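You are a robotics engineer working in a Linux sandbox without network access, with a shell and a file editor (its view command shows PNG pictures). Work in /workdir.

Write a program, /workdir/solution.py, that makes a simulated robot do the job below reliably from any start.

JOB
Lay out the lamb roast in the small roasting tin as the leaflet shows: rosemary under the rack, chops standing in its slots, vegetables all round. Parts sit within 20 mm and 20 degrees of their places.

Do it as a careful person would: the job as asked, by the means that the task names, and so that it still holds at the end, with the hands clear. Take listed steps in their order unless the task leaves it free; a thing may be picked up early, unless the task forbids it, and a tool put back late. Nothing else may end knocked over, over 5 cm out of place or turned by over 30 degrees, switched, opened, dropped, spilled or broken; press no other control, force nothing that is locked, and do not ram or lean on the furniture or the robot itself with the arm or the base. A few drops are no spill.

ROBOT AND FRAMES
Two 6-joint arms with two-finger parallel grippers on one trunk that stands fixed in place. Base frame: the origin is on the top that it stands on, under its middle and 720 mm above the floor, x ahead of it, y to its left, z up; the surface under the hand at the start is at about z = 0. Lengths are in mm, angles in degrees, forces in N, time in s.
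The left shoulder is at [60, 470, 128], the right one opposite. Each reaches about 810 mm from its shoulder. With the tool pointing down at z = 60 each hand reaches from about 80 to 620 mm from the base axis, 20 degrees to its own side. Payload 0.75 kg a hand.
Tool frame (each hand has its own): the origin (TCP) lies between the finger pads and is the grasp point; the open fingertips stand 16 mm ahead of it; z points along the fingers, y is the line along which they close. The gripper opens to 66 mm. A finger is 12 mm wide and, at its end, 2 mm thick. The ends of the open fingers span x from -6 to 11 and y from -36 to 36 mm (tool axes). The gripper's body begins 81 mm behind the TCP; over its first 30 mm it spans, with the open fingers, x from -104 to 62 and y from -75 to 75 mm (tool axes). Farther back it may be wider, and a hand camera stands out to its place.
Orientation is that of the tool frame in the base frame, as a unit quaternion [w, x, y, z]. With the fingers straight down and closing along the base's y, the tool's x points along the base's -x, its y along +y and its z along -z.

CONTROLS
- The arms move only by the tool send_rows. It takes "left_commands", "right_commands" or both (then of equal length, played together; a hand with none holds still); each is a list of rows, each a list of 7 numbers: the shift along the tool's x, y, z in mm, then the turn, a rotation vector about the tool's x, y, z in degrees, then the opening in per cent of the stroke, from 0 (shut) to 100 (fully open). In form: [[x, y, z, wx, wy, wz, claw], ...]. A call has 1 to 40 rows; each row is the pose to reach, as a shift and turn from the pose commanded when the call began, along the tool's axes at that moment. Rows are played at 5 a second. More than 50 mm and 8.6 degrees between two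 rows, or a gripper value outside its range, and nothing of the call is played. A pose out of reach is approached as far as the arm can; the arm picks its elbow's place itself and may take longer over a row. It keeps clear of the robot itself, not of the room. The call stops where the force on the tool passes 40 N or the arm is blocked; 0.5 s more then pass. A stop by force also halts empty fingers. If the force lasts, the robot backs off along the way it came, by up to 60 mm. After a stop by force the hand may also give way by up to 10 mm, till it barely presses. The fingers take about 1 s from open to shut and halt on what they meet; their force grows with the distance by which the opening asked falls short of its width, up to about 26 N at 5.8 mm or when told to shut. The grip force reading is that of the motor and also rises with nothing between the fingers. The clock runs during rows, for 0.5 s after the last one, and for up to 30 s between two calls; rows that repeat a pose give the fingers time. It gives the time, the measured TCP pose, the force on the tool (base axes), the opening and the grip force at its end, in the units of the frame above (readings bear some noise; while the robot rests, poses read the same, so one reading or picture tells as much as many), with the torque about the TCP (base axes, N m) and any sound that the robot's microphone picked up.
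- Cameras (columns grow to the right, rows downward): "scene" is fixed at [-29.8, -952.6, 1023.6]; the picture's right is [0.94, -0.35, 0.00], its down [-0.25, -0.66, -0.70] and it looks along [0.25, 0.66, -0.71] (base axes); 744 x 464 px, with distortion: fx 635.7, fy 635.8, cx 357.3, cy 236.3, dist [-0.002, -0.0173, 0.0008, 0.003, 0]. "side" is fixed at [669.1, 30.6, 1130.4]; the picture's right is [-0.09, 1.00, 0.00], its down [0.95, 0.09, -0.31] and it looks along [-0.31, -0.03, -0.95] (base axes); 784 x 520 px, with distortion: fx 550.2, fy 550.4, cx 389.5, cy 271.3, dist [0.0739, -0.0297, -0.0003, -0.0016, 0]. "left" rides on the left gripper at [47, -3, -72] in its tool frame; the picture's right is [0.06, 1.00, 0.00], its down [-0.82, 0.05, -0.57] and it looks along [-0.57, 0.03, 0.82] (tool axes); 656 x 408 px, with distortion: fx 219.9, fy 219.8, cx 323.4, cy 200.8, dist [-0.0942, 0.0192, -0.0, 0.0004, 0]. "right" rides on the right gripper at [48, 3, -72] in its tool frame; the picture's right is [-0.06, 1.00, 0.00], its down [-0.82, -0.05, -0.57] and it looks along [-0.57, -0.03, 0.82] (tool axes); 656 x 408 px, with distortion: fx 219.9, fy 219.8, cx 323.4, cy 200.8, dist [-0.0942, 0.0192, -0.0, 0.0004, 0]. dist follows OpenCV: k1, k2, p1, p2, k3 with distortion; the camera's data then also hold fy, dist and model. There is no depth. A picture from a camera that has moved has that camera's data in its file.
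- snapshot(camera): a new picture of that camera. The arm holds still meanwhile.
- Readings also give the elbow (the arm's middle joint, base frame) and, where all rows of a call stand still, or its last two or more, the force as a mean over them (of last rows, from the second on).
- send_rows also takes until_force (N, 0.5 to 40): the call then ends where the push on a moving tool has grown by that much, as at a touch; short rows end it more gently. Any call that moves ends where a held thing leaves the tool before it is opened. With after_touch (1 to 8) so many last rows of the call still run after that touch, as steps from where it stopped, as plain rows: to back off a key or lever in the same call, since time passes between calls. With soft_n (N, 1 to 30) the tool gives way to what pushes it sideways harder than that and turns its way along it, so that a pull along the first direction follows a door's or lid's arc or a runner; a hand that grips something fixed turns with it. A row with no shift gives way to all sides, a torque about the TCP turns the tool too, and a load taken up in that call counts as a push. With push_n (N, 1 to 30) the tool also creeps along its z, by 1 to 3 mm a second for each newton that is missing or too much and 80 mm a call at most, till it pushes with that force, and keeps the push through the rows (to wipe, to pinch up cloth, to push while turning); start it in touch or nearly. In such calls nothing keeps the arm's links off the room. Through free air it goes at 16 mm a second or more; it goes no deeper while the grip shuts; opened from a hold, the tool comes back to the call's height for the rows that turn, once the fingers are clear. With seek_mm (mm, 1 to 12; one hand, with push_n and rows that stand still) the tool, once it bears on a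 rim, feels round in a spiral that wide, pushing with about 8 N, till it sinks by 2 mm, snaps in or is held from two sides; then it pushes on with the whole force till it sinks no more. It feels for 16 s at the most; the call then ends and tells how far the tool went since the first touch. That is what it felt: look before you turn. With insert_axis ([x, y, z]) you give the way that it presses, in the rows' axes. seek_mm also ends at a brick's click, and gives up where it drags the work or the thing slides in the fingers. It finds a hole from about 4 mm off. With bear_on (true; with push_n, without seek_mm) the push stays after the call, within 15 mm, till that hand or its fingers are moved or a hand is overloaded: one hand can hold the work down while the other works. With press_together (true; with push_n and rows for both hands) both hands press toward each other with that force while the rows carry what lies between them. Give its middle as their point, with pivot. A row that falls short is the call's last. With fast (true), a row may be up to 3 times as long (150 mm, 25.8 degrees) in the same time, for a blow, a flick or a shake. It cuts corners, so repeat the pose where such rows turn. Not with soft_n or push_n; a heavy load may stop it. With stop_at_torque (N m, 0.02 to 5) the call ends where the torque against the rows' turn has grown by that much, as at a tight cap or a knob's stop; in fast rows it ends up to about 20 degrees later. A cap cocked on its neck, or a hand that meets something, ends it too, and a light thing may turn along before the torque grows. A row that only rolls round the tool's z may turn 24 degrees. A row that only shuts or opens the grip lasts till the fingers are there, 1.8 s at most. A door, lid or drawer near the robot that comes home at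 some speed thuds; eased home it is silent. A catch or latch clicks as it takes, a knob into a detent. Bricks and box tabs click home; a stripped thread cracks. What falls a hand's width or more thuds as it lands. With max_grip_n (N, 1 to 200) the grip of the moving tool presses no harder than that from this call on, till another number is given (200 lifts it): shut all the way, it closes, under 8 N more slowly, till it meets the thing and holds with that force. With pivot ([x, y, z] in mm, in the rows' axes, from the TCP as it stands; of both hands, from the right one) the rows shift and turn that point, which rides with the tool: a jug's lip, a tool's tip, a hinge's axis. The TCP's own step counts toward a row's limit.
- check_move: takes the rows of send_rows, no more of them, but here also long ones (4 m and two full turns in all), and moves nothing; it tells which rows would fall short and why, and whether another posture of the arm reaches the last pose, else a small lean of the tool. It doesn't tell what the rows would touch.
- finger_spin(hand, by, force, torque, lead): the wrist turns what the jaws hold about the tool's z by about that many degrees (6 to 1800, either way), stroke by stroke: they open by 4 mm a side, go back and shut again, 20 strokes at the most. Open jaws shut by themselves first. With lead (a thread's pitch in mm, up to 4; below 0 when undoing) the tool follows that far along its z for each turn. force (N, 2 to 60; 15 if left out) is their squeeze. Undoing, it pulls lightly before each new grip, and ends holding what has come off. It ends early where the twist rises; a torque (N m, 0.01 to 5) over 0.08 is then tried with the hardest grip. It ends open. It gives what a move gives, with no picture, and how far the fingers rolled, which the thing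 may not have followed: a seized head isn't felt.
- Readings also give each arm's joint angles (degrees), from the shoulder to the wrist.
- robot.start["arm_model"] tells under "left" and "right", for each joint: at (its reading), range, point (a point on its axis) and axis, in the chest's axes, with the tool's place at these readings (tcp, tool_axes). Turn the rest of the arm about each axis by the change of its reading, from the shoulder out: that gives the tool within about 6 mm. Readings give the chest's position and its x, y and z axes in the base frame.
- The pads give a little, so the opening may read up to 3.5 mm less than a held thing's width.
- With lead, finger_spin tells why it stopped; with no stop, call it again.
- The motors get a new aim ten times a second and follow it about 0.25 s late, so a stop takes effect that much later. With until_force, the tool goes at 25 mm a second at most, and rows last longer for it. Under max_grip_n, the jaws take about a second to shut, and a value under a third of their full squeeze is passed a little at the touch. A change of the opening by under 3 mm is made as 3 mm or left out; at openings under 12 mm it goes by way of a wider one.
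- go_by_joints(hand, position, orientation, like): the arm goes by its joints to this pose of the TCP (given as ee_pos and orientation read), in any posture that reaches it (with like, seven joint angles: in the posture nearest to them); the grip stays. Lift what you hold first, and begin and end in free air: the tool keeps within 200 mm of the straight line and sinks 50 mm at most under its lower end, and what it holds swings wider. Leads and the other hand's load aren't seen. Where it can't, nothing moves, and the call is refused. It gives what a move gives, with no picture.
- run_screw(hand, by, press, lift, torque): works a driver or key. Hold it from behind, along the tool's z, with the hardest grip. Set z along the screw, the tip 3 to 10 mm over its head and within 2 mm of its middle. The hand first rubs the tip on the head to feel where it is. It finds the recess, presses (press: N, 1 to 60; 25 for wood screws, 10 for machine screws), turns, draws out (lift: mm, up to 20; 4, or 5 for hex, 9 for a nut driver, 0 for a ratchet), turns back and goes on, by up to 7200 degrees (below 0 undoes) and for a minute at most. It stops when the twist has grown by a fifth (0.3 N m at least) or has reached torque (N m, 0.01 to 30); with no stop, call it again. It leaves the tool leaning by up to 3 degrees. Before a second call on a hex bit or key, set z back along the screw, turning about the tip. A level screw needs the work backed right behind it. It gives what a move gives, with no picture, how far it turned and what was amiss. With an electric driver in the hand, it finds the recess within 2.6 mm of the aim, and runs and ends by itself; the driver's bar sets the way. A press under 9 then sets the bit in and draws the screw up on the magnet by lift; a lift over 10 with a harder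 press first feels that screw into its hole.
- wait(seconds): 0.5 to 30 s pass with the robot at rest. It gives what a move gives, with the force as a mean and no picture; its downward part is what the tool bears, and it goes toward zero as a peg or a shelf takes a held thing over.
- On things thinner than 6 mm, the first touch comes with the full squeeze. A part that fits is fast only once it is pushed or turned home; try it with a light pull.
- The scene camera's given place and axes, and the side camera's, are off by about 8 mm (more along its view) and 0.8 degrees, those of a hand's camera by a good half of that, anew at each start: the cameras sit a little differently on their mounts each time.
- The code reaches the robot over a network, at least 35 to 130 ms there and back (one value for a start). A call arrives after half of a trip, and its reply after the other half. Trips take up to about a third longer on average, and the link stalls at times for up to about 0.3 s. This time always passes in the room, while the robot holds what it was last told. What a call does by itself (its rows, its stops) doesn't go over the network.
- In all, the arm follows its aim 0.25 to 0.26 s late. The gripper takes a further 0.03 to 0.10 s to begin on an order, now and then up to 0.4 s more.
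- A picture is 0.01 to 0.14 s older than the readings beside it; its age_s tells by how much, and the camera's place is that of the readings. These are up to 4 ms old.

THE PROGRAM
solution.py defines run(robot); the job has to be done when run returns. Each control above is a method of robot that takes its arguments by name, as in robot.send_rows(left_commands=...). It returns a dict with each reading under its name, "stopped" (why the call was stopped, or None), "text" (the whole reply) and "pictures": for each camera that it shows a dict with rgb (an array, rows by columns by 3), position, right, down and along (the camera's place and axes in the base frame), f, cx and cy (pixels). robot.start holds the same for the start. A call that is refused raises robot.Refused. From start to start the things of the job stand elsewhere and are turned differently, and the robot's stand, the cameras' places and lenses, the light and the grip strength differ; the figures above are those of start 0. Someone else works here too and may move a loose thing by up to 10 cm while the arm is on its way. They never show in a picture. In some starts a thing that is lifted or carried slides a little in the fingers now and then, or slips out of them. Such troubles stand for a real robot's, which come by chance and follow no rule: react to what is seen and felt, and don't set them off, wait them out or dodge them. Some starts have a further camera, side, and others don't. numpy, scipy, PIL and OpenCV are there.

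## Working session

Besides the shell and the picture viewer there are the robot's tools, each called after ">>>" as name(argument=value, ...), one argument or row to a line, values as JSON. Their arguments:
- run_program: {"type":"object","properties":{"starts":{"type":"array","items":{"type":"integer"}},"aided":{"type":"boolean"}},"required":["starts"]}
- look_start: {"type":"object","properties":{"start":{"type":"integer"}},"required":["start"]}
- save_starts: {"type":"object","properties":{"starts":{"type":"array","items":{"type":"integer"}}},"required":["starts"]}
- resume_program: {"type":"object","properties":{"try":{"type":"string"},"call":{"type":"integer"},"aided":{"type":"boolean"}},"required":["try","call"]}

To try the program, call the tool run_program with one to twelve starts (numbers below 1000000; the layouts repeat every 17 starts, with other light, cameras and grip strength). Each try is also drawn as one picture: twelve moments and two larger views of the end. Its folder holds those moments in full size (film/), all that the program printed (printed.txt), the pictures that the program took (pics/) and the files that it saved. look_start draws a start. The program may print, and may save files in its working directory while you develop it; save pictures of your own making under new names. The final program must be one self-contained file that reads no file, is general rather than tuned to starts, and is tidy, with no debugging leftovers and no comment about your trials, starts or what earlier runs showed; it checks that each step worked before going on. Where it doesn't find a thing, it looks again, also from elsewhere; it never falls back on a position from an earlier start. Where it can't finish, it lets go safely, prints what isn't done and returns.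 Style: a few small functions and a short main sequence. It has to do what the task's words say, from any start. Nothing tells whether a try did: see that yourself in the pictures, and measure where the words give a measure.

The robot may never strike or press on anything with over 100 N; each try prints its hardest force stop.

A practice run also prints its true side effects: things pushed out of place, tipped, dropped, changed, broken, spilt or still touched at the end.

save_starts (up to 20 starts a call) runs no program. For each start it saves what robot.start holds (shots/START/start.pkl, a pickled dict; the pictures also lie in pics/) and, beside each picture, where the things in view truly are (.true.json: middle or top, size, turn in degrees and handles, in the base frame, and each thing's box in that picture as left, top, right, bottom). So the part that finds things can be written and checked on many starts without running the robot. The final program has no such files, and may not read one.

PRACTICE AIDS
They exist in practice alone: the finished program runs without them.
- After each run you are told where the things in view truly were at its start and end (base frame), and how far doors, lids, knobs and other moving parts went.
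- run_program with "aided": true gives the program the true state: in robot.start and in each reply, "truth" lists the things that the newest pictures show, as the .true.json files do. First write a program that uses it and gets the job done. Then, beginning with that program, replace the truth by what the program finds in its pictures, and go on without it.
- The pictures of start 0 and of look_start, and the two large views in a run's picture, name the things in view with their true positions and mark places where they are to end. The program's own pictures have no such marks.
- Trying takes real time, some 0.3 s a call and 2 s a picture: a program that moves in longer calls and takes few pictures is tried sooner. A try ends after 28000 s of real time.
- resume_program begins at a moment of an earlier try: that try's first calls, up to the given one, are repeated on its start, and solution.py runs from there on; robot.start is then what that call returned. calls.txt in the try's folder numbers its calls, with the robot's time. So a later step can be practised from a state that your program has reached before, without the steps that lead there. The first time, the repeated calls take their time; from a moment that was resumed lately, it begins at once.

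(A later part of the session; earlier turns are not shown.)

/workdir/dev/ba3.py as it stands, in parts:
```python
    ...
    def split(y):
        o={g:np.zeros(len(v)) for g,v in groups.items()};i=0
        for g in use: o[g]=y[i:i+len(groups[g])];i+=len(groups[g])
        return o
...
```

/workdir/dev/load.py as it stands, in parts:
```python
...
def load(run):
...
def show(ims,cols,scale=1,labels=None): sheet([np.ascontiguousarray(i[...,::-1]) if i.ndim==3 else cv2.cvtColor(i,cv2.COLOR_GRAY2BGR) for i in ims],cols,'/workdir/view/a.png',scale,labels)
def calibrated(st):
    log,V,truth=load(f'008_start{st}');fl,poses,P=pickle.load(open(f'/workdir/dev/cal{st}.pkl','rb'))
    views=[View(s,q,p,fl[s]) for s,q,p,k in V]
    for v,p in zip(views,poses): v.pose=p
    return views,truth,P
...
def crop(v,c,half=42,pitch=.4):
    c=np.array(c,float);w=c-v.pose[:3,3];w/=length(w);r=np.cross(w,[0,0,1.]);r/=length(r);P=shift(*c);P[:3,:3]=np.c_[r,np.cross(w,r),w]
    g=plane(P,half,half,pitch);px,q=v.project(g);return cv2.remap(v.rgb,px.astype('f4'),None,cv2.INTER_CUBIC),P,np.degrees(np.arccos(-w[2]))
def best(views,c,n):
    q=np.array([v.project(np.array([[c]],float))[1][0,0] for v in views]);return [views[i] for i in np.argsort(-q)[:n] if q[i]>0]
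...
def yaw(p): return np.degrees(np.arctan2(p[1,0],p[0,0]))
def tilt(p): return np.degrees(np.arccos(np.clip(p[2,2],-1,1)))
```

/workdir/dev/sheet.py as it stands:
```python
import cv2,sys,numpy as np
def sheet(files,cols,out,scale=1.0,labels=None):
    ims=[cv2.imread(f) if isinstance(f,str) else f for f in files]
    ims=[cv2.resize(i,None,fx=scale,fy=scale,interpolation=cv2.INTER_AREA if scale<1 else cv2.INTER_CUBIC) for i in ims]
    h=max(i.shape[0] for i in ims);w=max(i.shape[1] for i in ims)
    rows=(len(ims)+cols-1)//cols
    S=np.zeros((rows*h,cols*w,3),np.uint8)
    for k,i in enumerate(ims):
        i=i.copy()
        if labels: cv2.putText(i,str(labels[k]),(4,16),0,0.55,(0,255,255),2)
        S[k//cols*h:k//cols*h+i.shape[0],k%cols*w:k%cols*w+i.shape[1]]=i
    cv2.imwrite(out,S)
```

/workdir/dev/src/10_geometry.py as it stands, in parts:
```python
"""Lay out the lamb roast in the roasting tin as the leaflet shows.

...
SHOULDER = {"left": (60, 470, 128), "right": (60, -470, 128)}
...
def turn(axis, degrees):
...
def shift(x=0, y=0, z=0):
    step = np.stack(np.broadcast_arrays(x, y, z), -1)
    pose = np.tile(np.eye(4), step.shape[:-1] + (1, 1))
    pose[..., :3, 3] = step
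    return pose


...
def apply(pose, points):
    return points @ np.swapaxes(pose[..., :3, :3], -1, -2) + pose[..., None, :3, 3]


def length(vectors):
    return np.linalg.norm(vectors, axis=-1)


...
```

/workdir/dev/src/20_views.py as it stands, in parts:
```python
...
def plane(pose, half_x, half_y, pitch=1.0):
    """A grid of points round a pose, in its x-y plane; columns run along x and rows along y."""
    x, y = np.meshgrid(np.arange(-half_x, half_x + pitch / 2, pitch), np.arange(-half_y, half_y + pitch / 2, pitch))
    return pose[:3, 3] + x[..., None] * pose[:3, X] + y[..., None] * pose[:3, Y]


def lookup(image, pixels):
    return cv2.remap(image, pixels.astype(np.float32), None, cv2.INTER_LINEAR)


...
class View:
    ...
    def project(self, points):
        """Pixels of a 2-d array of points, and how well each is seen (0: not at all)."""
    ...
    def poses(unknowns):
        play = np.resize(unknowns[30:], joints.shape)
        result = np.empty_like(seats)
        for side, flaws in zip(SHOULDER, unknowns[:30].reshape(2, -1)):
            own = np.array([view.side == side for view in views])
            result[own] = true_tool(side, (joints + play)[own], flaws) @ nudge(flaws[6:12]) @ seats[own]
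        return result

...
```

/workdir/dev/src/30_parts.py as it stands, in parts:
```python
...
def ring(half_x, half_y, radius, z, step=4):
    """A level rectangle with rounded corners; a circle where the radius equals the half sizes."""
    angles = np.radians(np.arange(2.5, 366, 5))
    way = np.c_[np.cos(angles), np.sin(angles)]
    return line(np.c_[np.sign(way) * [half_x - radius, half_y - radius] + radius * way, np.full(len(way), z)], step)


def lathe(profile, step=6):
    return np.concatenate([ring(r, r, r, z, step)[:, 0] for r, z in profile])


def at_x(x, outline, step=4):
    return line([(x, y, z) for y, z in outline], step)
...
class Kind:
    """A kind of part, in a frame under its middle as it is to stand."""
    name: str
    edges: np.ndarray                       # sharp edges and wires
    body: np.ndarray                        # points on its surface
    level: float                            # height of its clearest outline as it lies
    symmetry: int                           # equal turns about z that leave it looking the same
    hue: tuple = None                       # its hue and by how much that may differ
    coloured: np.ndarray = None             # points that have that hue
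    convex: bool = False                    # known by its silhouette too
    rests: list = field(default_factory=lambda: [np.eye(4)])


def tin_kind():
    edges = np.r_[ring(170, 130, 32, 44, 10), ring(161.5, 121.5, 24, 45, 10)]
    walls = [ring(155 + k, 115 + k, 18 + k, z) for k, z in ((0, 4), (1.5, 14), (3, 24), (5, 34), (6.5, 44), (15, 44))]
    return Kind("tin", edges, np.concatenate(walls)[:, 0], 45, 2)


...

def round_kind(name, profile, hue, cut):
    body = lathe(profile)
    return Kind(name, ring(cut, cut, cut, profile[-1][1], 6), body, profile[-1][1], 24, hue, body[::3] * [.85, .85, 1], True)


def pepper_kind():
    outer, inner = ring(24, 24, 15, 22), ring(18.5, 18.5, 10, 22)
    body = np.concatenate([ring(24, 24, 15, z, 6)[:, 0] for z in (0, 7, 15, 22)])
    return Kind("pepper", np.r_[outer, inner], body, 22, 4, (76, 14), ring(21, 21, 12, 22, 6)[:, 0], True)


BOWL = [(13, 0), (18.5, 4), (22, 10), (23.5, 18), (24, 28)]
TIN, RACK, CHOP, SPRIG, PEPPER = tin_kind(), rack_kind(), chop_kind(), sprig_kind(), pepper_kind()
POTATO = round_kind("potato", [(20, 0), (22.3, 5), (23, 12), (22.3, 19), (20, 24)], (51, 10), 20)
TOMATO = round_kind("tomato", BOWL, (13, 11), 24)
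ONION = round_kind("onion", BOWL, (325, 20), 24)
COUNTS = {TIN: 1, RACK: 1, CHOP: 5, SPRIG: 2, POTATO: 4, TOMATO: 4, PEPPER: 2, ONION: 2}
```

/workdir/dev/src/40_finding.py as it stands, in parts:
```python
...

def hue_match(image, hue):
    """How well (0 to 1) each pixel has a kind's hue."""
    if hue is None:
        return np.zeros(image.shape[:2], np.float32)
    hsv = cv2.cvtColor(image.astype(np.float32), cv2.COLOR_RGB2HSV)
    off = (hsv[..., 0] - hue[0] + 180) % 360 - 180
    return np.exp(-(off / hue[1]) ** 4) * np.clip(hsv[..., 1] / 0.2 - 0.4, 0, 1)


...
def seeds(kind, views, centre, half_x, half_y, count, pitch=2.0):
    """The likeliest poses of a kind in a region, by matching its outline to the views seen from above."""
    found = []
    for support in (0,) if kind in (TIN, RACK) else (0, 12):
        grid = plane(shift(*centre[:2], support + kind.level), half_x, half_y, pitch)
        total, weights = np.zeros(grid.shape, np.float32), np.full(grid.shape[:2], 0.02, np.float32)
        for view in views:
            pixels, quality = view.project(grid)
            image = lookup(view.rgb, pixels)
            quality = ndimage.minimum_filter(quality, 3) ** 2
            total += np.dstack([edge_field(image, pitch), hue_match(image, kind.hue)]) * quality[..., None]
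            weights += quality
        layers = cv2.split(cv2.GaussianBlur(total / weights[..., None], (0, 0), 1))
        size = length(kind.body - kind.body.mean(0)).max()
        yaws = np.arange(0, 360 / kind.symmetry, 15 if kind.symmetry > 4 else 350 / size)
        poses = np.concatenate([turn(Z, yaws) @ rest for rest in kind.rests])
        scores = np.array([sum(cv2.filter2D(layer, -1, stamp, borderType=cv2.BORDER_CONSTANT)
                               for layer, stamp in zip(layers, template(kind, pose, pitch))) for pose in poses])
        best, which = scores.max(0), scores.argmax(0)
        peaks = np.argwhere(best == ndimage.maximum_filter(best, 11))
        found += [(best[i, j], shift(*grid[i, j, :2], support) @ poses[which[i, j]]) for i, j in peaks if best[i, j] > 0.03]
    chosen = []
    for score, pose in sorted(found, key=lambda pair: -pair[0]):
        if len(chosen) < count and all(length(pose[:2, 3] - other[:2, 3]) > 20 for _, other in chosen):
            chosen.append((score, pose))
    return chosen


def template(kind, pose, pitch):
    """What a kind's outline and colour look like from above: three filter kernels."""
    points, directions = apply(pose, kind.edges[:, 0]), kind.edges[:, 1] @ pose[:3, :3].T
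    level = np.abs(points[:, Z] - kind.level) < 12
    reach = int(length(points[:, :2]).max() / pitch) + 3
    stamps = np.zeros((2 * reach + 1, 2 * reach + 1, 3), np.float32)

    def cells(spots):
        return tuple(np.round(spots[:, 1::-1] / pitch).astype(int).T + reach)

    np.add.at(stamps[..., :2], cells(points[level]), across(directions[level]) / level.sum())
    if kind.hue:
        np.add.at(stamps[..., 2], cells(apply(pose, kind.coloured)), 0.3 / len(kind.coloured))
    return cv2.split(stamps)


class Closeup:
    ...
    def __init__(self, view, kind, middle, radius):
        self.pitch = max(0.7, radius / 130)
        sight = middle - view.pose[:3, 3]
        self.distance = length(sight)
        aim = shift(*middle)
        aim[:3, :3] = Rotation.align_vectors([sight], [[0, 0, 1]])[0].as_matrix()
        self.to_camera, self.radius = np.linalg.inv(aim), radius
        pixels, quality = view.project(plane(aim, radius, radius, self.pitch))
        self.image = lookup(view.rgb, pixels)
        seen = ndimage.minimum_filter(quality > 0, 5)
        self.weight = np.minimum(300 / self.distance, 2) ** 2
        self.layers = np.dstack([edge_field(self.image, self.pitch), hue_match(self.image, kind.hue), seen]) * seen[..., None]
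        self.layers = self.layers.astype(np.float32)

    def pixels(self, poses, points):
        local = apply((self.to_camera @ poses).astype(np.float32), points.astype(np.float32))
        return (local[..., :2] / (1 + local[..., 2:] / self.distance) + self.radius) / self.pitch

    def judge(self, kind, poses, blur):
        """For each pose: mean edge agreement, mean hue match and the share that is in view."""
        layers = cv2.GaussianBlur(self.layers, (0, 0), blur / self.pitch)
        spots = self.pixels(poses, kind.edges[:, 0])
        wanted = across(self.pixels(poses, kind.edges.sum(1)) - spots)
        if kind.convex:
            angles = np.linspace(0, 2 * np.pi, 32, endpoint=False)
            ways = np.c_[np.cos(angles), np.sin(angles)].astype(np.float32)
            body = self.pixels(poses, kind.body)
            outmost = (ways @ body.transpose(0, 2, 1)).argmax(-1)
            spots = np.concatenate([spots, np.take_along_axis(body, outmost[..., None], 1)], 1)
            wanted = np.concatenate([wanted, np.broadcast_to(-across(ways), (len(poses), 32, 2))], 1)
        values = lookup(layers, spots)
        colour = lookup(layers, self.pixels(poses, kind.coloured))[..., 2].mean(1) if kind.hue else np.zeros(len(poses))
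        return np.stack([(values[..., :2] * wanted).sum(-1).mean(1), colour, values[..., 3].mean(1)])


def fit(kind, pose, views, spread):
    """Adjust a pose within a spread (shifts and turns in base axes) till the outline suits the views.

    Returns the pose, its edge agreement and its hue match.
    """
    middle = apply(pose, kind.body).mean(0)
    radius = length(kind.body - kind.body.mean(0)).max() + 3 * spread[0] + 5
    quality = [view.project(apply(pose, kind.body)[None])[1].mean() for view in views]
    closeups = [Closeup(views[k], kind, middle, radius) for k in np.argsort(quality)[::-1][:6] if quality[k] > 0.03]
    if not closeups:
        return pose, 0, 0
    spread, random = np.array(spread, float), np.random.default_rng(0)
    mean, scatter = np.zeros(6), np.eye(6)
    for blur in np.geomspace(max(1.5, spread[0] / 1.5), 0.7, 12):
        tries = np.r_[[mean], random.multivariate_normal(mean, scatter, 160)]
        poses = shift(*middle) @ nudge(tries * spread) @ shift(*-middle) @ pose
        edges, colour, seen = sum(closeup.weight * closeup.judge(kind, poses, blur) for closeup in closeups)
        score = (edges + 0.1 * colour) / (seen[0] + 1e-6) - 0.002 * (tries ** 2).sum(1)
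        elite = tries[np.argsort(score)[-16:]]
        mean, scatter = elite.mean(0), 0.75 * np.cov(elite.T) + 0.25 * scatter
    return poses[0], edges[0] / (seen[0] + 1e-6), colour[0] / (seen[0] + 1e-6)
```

View /workdir/view/a.png

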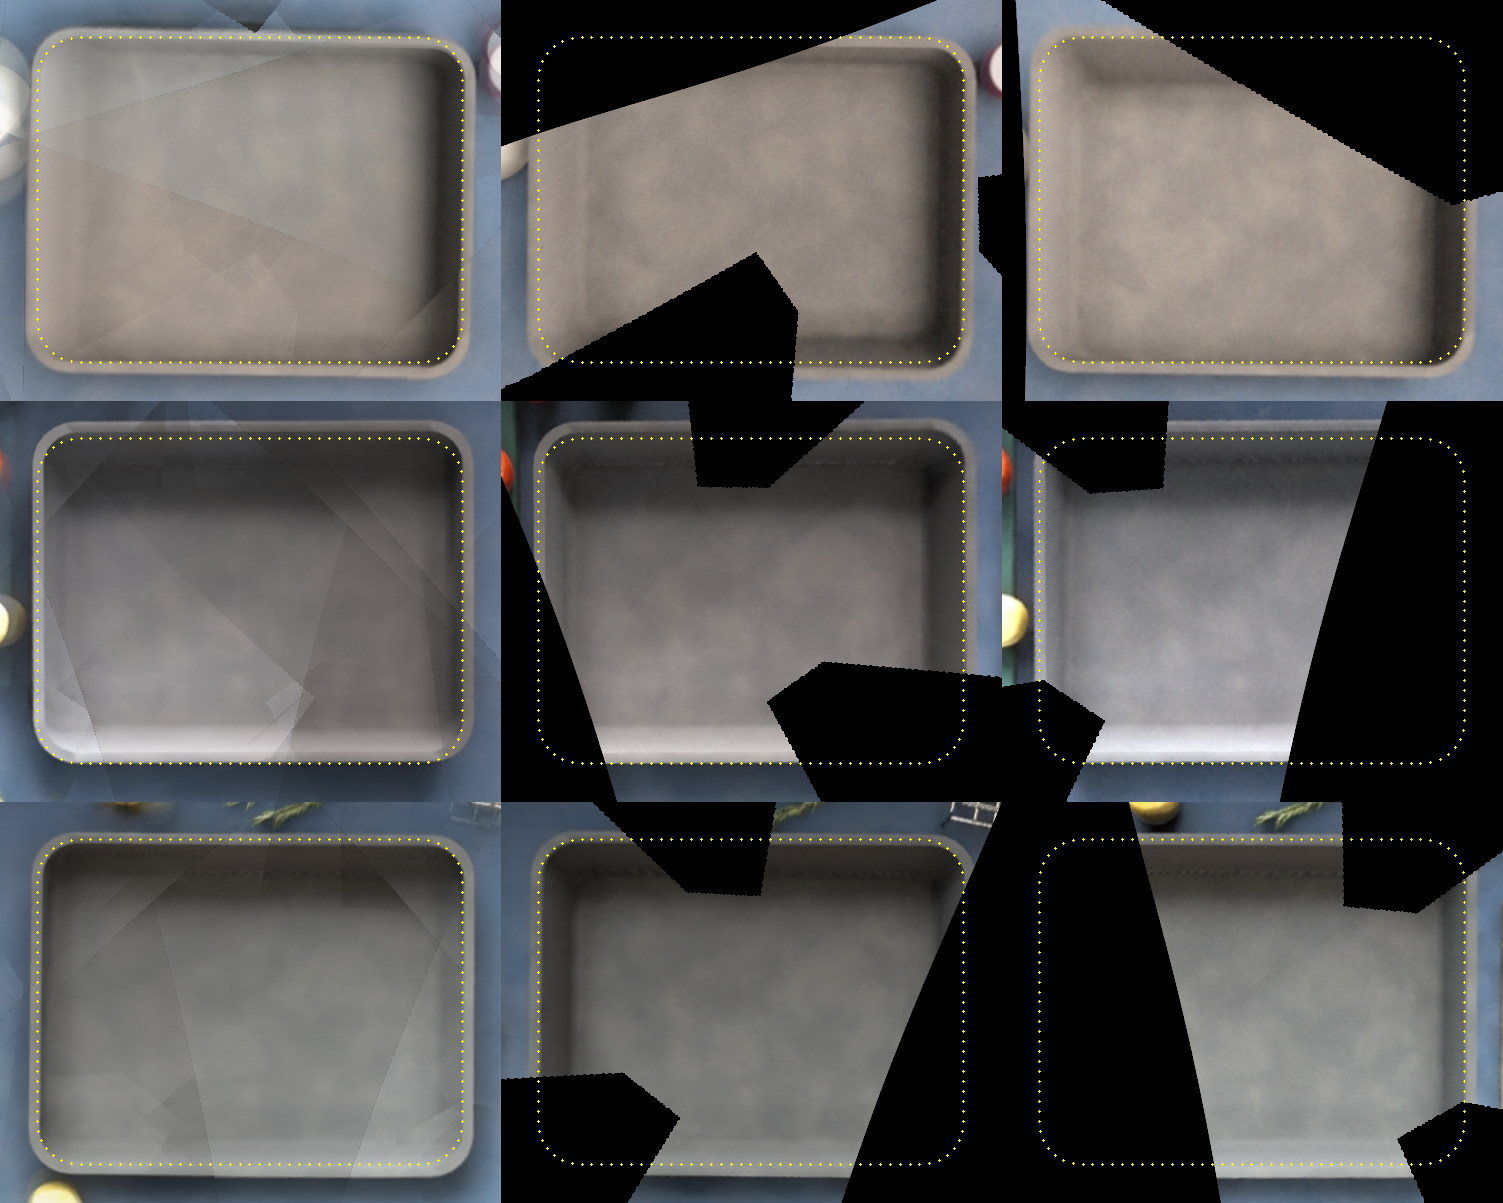

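```bash
cd /workdir/dev; cat > t.py <<'E'
exec(open('load.py').read())
D={st:calibrated(st) for st in (1,3,4,6,10,11,12)}
if sys.argv[1]=='tin':
  S={}
  def mk(hx,hy,w,r): return Kind('tin',np.r_[ring(hx,hy,r,44,10),ring(hx-w,hy-w,r-w,45,10)],TIN.body,45,2)
  for st,(views,truth,P) in D.items():
    TIN.edges=mk(177,137,8.5,34).edges;S[st]=seeds(TIN,views,(300,-70),300,400,1)[0][1]
  for a in [(177,137,8.5,34),(176,136,8.5,34),(178,138,8.5,34),(177,137,7,34),(177,137,10,34),(177,137,8.5,38),(177,137,8.5,30),(176,136,7,36)]:
    R=[fit(mk(*a),S[st],D[st][0],[3,3,3,0,0,1.5]) for st in D];print(a,round(np.mean([r[1] for r in R]),3),np.array([r[0][2,3] for r in R]))
else:
  def test(kind,variants):
    S=[]
    for st,(views,truth,P) in D.items():
      C=[(fit(kind,p,views,[4,4,4,0,0,8]),views) for s,p in seeds(kind,views,(345,-270),345,460,8)];S+=[(f[0],v) for f,v in C if f[2]>.25][:2]
    for name,k in variants:
      R=[fit(k,p,v,[3,3,4,6,6,5]) for p,v in S];print(kind.name,name,round(np.median([r[1] for r in R]),3),round(np.mean([r[1] for r in R]),3),np.array([r[0][2,3] for r in R]).round(),flush=True)
  test(ONION,[((r,rb,h),round_kind('o',[(rb,0),(r,h*.45),(r,h)],ONION.hue,r)) for r,rb,h in[(25,22,22),(24,22,22),(25,24,22),(25,19,22),(25,22,25),(25,22,19),(24.5,20,26)]])
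  def pep(a,r,w,h): return Kind('p',np.r_[ring(a,a,r,h),ring(a-w,a-w,r-w,h)],np.concatenate([ring(a,a,r,z,6)[:,0] for z in(0,h)]),h,4,PEPPER.hue,PEPPER.coloured,True)
  test(PEPPER,[(a,pep(*a)) for a in[(24,15,5.5,22),(24,15,5.5,20),(24,15,5.5,18),(24,17,5.5,20),(23.3,16,5.5,20),(24.5,17,6,20)]])
  test(TOMATO,[((r,rb,h),round_kind('t',[(rb,0),(rb*.5+r*.5,4),(r-2,10),(r-.5,18),(r,h)],TOMATO.hue,r)) for r,rb,h in[(24,13,28),(25,13,28),(24.5,16,28),(24.5,10,28)]])
E
python t.py tin > c1.txt & python t.py veg > c2.txt; wait; cat c1.txt c2.txt
```

```text
(177, 137, 8.5, 34) 0.649 [ 1.1 -2.   0.6  0.6 -2.4  1.3  1.6]
(176, 136, 8.5, 34) 0.634 [ 2.8 -0.8  2.3  2.6 -0.7  3.2  3.5]
(178, 138, 8.5, 34) 0.589 [ 0.2 -3.5 -1.  -1.2 -4.5 -0.9  0. ]
(177, 137, 7, 34) 0.546 [ 0.8 -2.9 -0.2 -0.4 -3.3  0.   0.9]
(177, 137, 10, 34) 0.648 [ 2.  -1.3  1.7  1.8 -1.6  2.1  2.5]
(177, 137, 8.5, 38) 0.645 [ 1.3 -1.7  0.7  0.6 -2.2  1.5  1.8]
(177, 137, 8.5, 30) 0.636 [ 1.  -2.1  0.6  0.5 -2.4  1.   1.5]
(176, 136, 7, 36) 0.566 [ 1.5 -1.5  1.5  1.6 -1.5  2.3  2.4]
onion (25, 22, 22) 0.687 0.677 [10. -2. -2. -3. -1.  5.  5.]
onion (24, 22, 22) 0.742 0.722 [11.  0. -1. -1.  0.  5.  5.]
onion (25, 24, 22) 0.687 0.686 [11. -0. -1. -2. -1.  6.  6.]
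onion (25, 19, 22) 0.625 0.643 [10. -3. -3. -3. -1.  2.  6.]
onion (25, 22, 25) 0.693 0.687 [ 8. -3. -4. -6. -3.  2.  3.]
onion (25, 22, 19) 0.616 0.623 [12.  0.  0. -0.  2.  5.  6.]
onion (24.5, 20, 26) 0.708 0.709 [ 7. -4. -5. -6. -4.  2.  2.]
pepper (24, 15, 5.5, 22) 0.543 0.551 [10.  9.  9.  9.  0. -3.  9. -3.  9. -4. -2. -1.]
pepper (24, 15, 5.5, 20) 0.564 0.567 [11. 11. 11. 11.  3. -1. 11. -1. 11. -2. -1.  1.]
pepper (24, 15, 5.5, 18) 0.588 0.581 [13. 12. 13. 12.  5.  1. 12.  1. 12. -0.  1.  3.]
pepper (24, 17, 5.5, 20) 0.659 0.647 [12. 12. 11. 11.  4. -0. 11. -1. 11. -1. -0.  1.]
pepper (23.3, 16, 5.5, 20) 0.703 0.691 [12. 12. 12. 12.  5.  0. 11. -1. 11. -1.  1.  2.]
pepper (24.5, 17, 6, 20) 0.576 0.583 [11. 11. 11. 10.  3. -1. 11. -2. 11. -2. -1.  1.]
tomato (24, 13, 28) 0.79 0.782 [ 1. -0. 12. -0. -0.  1.  4. 13. 10. 12. 12. 13. 14.  4.]
tomato (25, 13, 28) 0.745 0.737 [ 1. -1. 11. -1. -1. -0.  4. 12. 10. 11. 11. 13. 13.  2.]
tomato (24.5, 16, 28) 0.769 0.761 [ 1. -1. 12. -0. -0.  0.  4. 13. 10. 11. 12. 13. 14.  2.]
tomato (24.5, 10, 28) 0.792 0.782 [ 1. -1. 11. -1. -0.  0.  4. 12. 10. 11. 12. 13. 13.  4.]
```

```bash
cd /workdir/dev; python - <<'E'
s=open('src/30_parts.py').read()
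s=s.replace("edges = np.r_[ring(170, 130, 32, 44, 10), ring(161.5, 121.5, 24, 45, 10)]","edges = np.r_[ring(177, 137, 35, 44, 10), ring(167.7, 127.7, 26, 45, 10)]")
s=s.replace("walls = [ring(155 + k, 115 + k, 18 + k, z) for k, z in ((0, 4), (1.5, 14), (3, 24), (5, 34), (6.5, 44), (15, 44))]","walls = [ring(160 + k, 120 + k, 18 + k, z) for k, z in ((0, 4), (2, 14), (4, 24), (6, 34), (8, 44), (17, 44))]")
s=s.replace("""    outer, inner = ring(24, 24, 15, 22), ring(18.5, 18.5, 10, 22)
    body = np.concatenate([ring(24, 24, 15, z, 6)[:, 0] for z in (0, 7, 15, 22)])
    return Kind("pepper", np.r_[outer, inner], body, 22, 4, (76, 14), ring(21, 21, 12, 22, 6)[:, 0], True)""","""    edges = np.r_[ring(23.3, 23.3, 16.5, 20), ring(18, 18, 11, 20)]
    body = np.concatenate([ring(23.3, 23.3, 16.5, z, 6)[:, 0] for z in (0, 7, 14, 20)])
    return Kind("pepper", edges, body, 20, 4, (76, 14), ring(20.5, 20.5, 14, 20, 6)[:, 0], True)""")
s=s.replace("BOWL = [(13, 0), (18.5, 4), (22, 10), (23.5, 18), (24, 28)]\n","")
s=s.replace('round_kind("tomato", BOWL, (13, 11), 24)','round_kind("tomato", [(12, 0), (18, 4), (22, 10), (23.5, 18), (24, 28)], (13, 11))')
s=s.replace('round_kind("onion", BOWL, (325, 20), 24)','round_kind("onion", [(22, 0), (24, 8), (24, 15), (24, 22)], (325, 20))')
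s=s.replace("(20, 24)], (51, 10), 20)","(20, 24)], (51, 10))")
s=s.replace("""def round_kind(name, profile, hue, cut):
    body = lathe(profile)
    return Kind(name, ring(cut, cut, cut, profile[-1][1], 6), body, profile[-1][1], 24, hue, body[::3] * [.85, .85, 1], True)""","""def round_kind(name, profile, hue):
    rings = [ring(radius, radius, radius, z, 6) for radius, z in profile]
    body = np.concatenate(rings)[:, 0]
    return Kind(name, rings[-1], body, profile[-1][1], 24, hue, body[::3] * [.85, .85, 1], True)""")
s=s.replace("""def lathe(profile, step=6):
    return np.concatenate([ring(r, r, r, z, step)[:, 0] for r, z in profile])


""","")
s=s.replace("COUNTS = {TIN: 1, RACK: 1, CHOP: 5, SPRIG: 2, POTATO: 4, TOMATO: 4, PEPPER: 2, ONION: 2}","""COUNTS = {TIN: 1, CHOP: 5, TOMATO: 4, ONION: 2, POTATO: 4, PEPPER: 2, SPRIG: 2, RACK: 1}


@dataclass(eq=False)
class Part:
    kind: Kind
    pose: np.ndarray
    belief: float = 0

    @property
    def points(self):
        return apply(self.pose, self.kind.body)

    @property
    def middle(self):
        return self.points.mean(0)""")
open('src/30_parts.py','w').write(s)
s=open('src/40_finding.py').read()
s=s.replace('''def hue_match(image, hue):
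    """How well (0 to 1) each pixel has a kind's hue."""
    if hue is None:
        return np.zeros(image.shape[:2], np.float32)''','''def hue_match(image, hue, pitch):
    """How well (0 to 1) a kind's hue shows near each pixel; a glaring face has it only round its rim."""
    if hue is None:
        return np.ones(image.shape[:2], np.float32)''')
s=s.replace("    return np.exp(-(off / hue[1]) ** 4) * np.clip(hsv[..., 1] / 0.2 - 0.4, 0, 1)","""    match = np.exp(-(off / hue[1]) ** 4) * np.clip(hsv[..., 1] / 0.2 - 0.4, 0, 1)
    return ndimage.maximum_filter(cv2.GaussianBlur(match, (0, 0), 1 / pitch), 1 + 2 * round(2.5 / pitch))""")
s=s.replace("hue_match(image, kind.hue)","hue_match(image, kind.hue, pitch)").replace("hue_match(self.image, kind.hue)","hue_match(self.image, kind.hue, self.pitch)")
s=s.replace("""        scores = np.array([sum(cv2.filter2D(layer, -1, stamp, borderType=cv2.BORDER_CONSTANT)
                               for layer, stamp in zip(layers, template(kind, pose, pitch))) for pose in poses])
""","""        scores = []
        for pose in poses:
            real, imaginary, colour = (cv2.filter2D(layer, -1, stamp, borderType=cv2.BORDER_CONSTANT)
                                       for layer, stamp in zip(layers, template(kind, pose, pitch)))
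            scores.append((real + imaginary) * np.tanh(colour / 0.3))
        scores = np.array(scores)
""")
s=s.replace("""    if kind.hue:
        np.add.at(stamps[..., 2], cells(apply(pose, kind.coloured)), 0.3 / len(kind.coloured))""","""    np.add.at(stamps[..., 2], cells(apply(pose, kind.coloured)), 1 / len(kind.coloured))""")
s=s.replace("colour = lookup(layers, self.pixels(poses, kind.coloured))[..., 2].mean(1) if kind.hue else np.zeros(len(poses))","colour = lookup(layers, self.pixels(poses, kind.coloured))[..., 2].mean(1)")
s=s.replace("""    Returns the pose, its edge agreement and its hue match.
""","""    Returns the part there, with the belief that edges and colour give it.
""").replace("        return pose, 0, 0\n","        return Part(kind, pose)\n")
s=s.replace("    return poses[0], edges[0] / (seen[0] + 1e-6), colour[0] / (seen[0] + 1e-6)\n","""    return Part(kind, poses[0], edges[0] / (seen[0] + 0.05) * np.tanh(colour[0] / (seen[0] + 0.05) / 0.2))


def locate(kind, pose, views):
    \"\"\"Fit a part that lies near a pose; a vegetable may be tilted any way.\"\"\"
    if not kind.convex:
        return fit(kind, pose, views, (3, 3, 3, 0, 0, 1.5 if kind is TIN else 4))
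    middle = shift(*apply(pose, kind.body).mean(0))
    upright = fit(kind, pose, views, (3, 3, 4, 8, 8, 8))
    leans = [middle @ turn(Z, way) @ turn(Y, 40) @ turn(Z, -way) @ np.linalg.inv(middle) for way in range(0, 360, 72)]
    tilted = max((fit(kind, lean @ pose, views, (4, 4, 4, 14, 14, 8)) for lean in leans), key=lambda part: part.belief)
    return tilted if tilted.belief > upright.belief + 0.04 else upright


def find_parts(views):
    \"\"\"All parts that the views show, at most as many of each kind as the job has.\"\"\"
    parts = []
    for kind, count in COUNTS.items():
        candidates = [locate(kind, pose, views) for _, pose in seeds(kind, views, (345, -70), 345, 760, count + 2)]
        for part in sorted(candidates, key=lambda part: -part.belief):
            DBG2.append(part)
            room = all(length(part.middle - other.middle) > 35 for other in parts if other.kind is not TIN)
            if room and sum(other.kind is kind for other in parts) < count:
                parts.append(part)
    return parts
""")
open('src/40_finding.py','w').write(s+"DBG2=[]\n")
s=open('src/30_parts.py').read()
s=s.replace("    coloured: np.ndarray = None             # points that have that hue","    coloured: np.ndarray = field(default_factory=lambda: np.zeros((1, 3)))")
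open('src/30_parts.py','w').write(s)
E
cat > t_find.py <<'E'
exec(open('load.py').read())
NM={'tin':'tin','rack':'rack','chop':'chop','sprig':'sprig','potato':'potato','tomato':'tomato'}
for st in sys.argv[1:]:
    views,truth,P=calibrated(st);t0=time.time();DBG2.clear();parts=find_parts(views);out=f'{st} t{time.time()-t0:.0f}';E=[]
    for kind in COUNTS:
        got=[p for p in parts if p.kind is kind];rest=[p.belief for p in DBG2 if p.kind is kind and p not in parts and all(length(p.middle-q.middle)>35 for q in got)]
        out+=f' {kind.name[:3]} {min([p.belief for p in got]+[9]):.2f}/{max(rest+[0]):.2f}'+('' if len(got)==COUNTS[kind] else '!!')
    out+='\n   '
    for t in truth:
        kind=[k for k in COUNTS if k.name in t['name'].replace('roasting','').replace('chop rack','rack').split()][0];c={TIN:22.5,RACK:29,CHOP:58,SPRIG:4.5,POTATO:12,TOMATO:14}[kind]
        p=min((p for p in parts if p.kind is kind),key=lambda p:length(p.middle-t['centre']));e=apply(p.pose,np.array([[0,0,c]]))[0]-t['centre']
        if kind is not CHOP: E.append(e)
        y=(yaw(p.pose)-t['yaw']+(90 if kind in(TIN,RACK) else 180))%(180 if kind in(TIN,RACK) else 360)-(90 if kind in(TIN,RACK) else 180)
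        if kind in(TIN,RACK,SPRIG): out+=f' {kind.name}{e.round().astype(int)}{y:.0f}'
        elif kind.convex and (abs(tilt(p.pose)-t['tilt'])>12 or length(e)>9): out+=f' ?{kind.name}{e.round().astype(int)} tilt {tilt(p.pose):.0f}/{t["tilt"]}'
    print(out,'med',np.median(E,0),flush=True)
    pickle.dump([(p.kind.name,p.pose,p.belief) for p in parts],open(f'parts{st}.pkl','wb'))
E
python t_find.py 0 1 2 3 4 5 6 7 8 > c1.txt 2>&1 & python t_find.py 9 10 11 12 13 14 15 16 > c2.txt 2>&1; wait; cat c1.txt c2.txt
```

```text
0 t55 tin 0.55/0.31 cho 0.54/0.27 tom 0.74/0.41 oni 0.63/0.18 pot 0.57/0.30 pep 0.62/0.33 spr 0.31/0.23 rac 0.29/0.00
    tin[1 2 3]1 sprig[-1  7  2]2 sprig[2 4 4]3 rack[-1  9 -2]1 ?potato[5 5 5] tilt 12/0 ?potato[7 8 3] tilt 5/0 ?potato[9 7 2] tilt 2/0 med [5.2 4.3 2.5]
1 t55 tin 0.63/0.33 cho 0.50/0.00 tom 0.68/0.25 oni 0.74/0.32 pot 0.63/0.47 pep 0.68/0.28 spr 0.33/0.23 rac 0.31/0.00
    tin[-2 -1  1]-0 sprig[0 3 1]-1 sprig[-1 -1  0]-1 rack[-1 -2 -2]-0 med [-1.2 -1.5  0.6]
2 t53 tin 0.60/0.38 cho 0.59/0.24 tom 0.67/0.27 oni 0.78/0.23 pot 0.68/0.34 pep 0.73/0.14 spr 0.29/0.20 rac 0.26/0.19
    tin[ 5  0 -3]1 sprig[-3  2  4]3 sprig[2 8 1]-2 rack[-2  3  1]0 ?potato[8 7 1] tilt 5/0 ?potato[11  9  0] tilt 4/0 ?potato[15  1 -2] tilt 7/0 ?tomato[15  5 -2] tilt 1/0 ?tomato[15  3 -3] tilt 2/0 ?tomato[12  3 -2] tilt 2/0 med [ 8.4  3.4 -0.3]
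3 t56 tin 0.62/0.33 cho 0.58/0.00 tom 0.70/0.37 oni 0.75/0.26 pot 0.61/0.28 pep 0.73/0.40 spr 0.25/0.17 rac 0.30/0.00
    tin[ 2  0 -2]1 sprig[ 1 -2  0]3 sprig[ 4 -1 -2]3 rack[ 1  3 -5]1 med [ 5.2  0.3 -0.4]
4 t53 tin 0.66/0.25 cho 0.52/0.00 tom 0.60/0.40 oni 0.70/0.19 pot 0.57/0.40 pep 0.67/0.32 spr 0.23/0.22 rac 0.26/0.09
    tin[2 1 1]0 sprig[4 1 1]-0 sprig[-50  -5   1]-0 rack[ 4  0 -2]1 med [2.6 1.5 0.6]
5 t53 tin 0.66/0.33 cho 0.46/0.23 tom 0.75/0.25 oni 0.70/0.39 pot 0.35/0.35 pep 0.21/0.61 spr 0.30/0.15 rac 0.25/0.01
    tin[7 4 0]1 sprig[5 0 1]2 sprig[3 7 0]-0 rack[1 9 1]0 ?potato[180 -94  -3] tilt 9/0 ?potato[14  4  0] tilt 6/0 ?potato[13  6  1] tilt 19/22 ?tomato[11  2 -1] tilt 4/0 ?tomato[10  1 -2] tilt 3/0 ?tomato[9 7 1] tilt 2/0 med [ 9.2  3.6 -0. ]
6 t51 tin 0.71/0.32 cho 0.52/0.00 tom 0.77/0.35 oni 0.73/0.11 pot 0.58/0.47 pep 0.63/0.26 spr 0.24/0.27 rac 0.30/0.00
    tin[8 2 1]0 sprig[12  4  2]-2 sprig[7 2 1]1 rack[ 8  4 -2]0 med [8.4 2.  0.8]
7 t51 tin 0.66/0.32 cho 0.52/0.26 tom 0.72/0.43 oni 0.75/0.14 pot 0.62/0.52 pep 0.62/0.38 spr 0.25/0.24 rac 0.27/0.00
    tin[-2  0  0]-0 sprig[ 2 -3  0]1 sprig[-4  0  3]-0 rack[ 0  0 -4]1 med [-1.4 -0.4  0.6]
8 t50 tin 0.66/0.32 cho 0.57/0.24 tom 0.76/0.35 oni 0.74/0.17 pot 0.62/0.40 pep 0.72/0.45 spr 0.29/0.00 rac 0.32/0.00
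    tin[ 5 -1 -4]0 sprig[-26   0  -8]-171 sprig[ 4 -2  0]2 rack[ 3 -2 -5]-0 ?potato[ 5  0 -1] tilt 13/0 med [ 3.8 -0.3 -2.4]
9 t56 tin 0.54/0.28 cho 0.56/0.24 tom 0.67/0.40 oni 0.73/0.16 pot 0.62/0.33 pep 0.71/0.41 spr 0.26/0.27 rac 0.30/0.00
    tin[ 4  1 -1]1 sprig[2 6 1]1 sprig[ 1  2 -1]-1 rack[-1  5 -2]0 ?tomato[9 3 0] tilt 2/0 med [6.2 2.7 0.4]
10 t54 tin 0.67/0.35 cho 0.55/0.23 tom 0.76/0.36 oni 0.68/0.08 pot 0.65/0.31 pep 0.69/0.20 spr 0.27/0.27 rac 0.31/0.07
    tin[-2  2 -2]0 sprig[-3  3  1]-1 sprig[-2  1 -4]-0 rack[-4  4 -6]0 med [-1.6  1.5 -1.2]
11 t54 tin 0.61/0.18 cho 0.52/0.00 tom 0.67/0.57 oni 0.69/0.08 pot 0.64/0.37 pep 0.68/0.35 spr 0.28/0.26 rac -0.01/0.08
    tin[-1 -4  1]-2 sprig[-21 -18  -4]171 sprig[ 12 -12   2]-5 rack[-427 -393   -1]-90 ?potato[-10   0  -1] tilt 11/0 ?potato[ -9 -12   2] tilt 5/0 ?potato[-13 -11   2] tilt 7/0 ?tomato[-10   0  -4] tilt 11/16 ?tomato[-15  -3  -2] tilt 0/0 ?tomato[ -7 -10   1] tilt 1/0 med [-10.3  -9.7   0.7]
12 t54 tin 0.62/0.26 cho 0.56/0.00 tom 0.74/0.36 oni 0.63/0.11 pot 0.63/0.46 pep 0.61/0.33 spr 0.22/0.26 rac 0.29/0.00
    tin[-2  1  1]1 sprig[-1 13  2]-0 sprig[ 0  2 -1]-0 rack[-5  7  0]1 med [0.9 2.3 1.7]
13 t53 tin 0.56/0.25 cho 0.56/0.23 tom 0.69/0.35 oni 0.69/0.20 pot 0.62/0.49 pep 0.70/0.24 spr 0.27/0.17 rac 0.29/0.00
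    tin[ 5  5 -1]1 sprig[0 0 1]-0 sprig[ 3  6 -1]-0 rack[-1  9 -1]1 ?potato[8 9 1] tilt 6/0 ?potato[ 9  4 -1] tilt 9/0 ?potato[8 7 1] tilt 9/0 ?tomato[10  4 -1] tilt 3/0 ?tomato[ 9  5 -1] tilt 2/0 ?tomato[10  7  0] tilt 0/0 med [ 7.8  5.4 -0.7]
14 t52 tin 0.61/0.32 cho 0.53/0.22 tom 0.68/0.31 oni 0.69/0.29 pot 0.62/0.52 pep 0.67/0.22 spr 0.27/0.24 rac 0.34/0.00
    tin[-3 -1 -4]1 sprig[-1  1 -3]0 sprig[-4  0 -2]3 rack[-5  0 -4]-0 med [-1.9 -0.5 -2.3]
15 t52 tin 0.65/0.29 cho 0.55/0.00 tom 0.67/0.39 oni 0.73/0.20 pot 0.62/0.30 pep 0.71/0.42 spr 0.26/0.23 rac 0.27/0.00
    tin[ 0  2 -2]0 sprig[-3  4  1]1 sprig[-1  3  0]-2 rack[-3  6 -3]1 ?potato[ 4  2 -1] tilt 13/0 med [ 1.   3.  -0.9]
16 t51 tin 0.67/0.26 cho 0.54/0.00 tom 0.76/0.26 oni 0.72/0.21 pot 0.62/0.51 pep 0.67/0.38 spr 0.27/0.24 rac 0.11/0.00
    tin[-4  1 -2]0 sprig[-6 -1  0]-2 sprig[ 146 -182  -12]-18 rack[-365 -100   -7]-80 med [-2.4  0.2 -0.8]
```

```bash
cd /workdir/dev; cat > t.py <<'E'
exec(open('load.py').read())
ims=[];lab=[]
for st,nm in ((4,'sprig'),(8,'sprig'),(11,'sprig'),(16,'sprig'),(12,'sprig'),(11,'rack'),(16,'rack'),(5,'potato')):
    views,truth,P=calibrated(st)
    for t in [t for t in truth if nm in t['name']][:2]:
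        for v in best(views,t['centre'],3 if nm!='rack' else 6): im,_,a=crop(v,t['centre'],*((65,.55) if nm!='rack' else (100,.846)));ims.append(im);lab.append(f'{st} {v.side[0]} {a:.0f}')
    while len(ims)%6: ims.append(ims[-1]*0);lab.append('')
show(ims,6,.9,lab)
K={k.name:k for k in COUNTS}
for st in (0,4,5,8,11,16):
    views,truth,P=calibrated(st);parts=[Part(K[n],p,b) for n,p,b in pickle.load(open(f'parts{st}.pkl','rb'))];tin=parts[0]
    for side in SHOULDER:
        g=plane(tin.pose,140,100,10);c=np.concatenate([lookup(v.rgb,v.project(g)[0])[v.project(g)[1]>0] for v in views if v.side==side]).astype(float)
        print(st,side,(100*np.median(c/c.mean(1,keepdims=True),0)).round(),end=' ')
    print()
E
python t.py
```

```text
0 left [107. 100.  93.] 0 right [101. 101.  99.] 
4 left [101.  99. 100.] 4 right [101.  99. 101.] 
5 left [ 93. 100. 107.] 5 right [ 96.  99. 105.] 
8 left [ 97. 100. 103.] 8 right [ 99. 100. 100.] 
11 left [ 98. 100. 102.] 11 right [102. 100.  98.] 
16 left [ 95. 100. 105.] 16 right [ 98. 100. 103.] 
```

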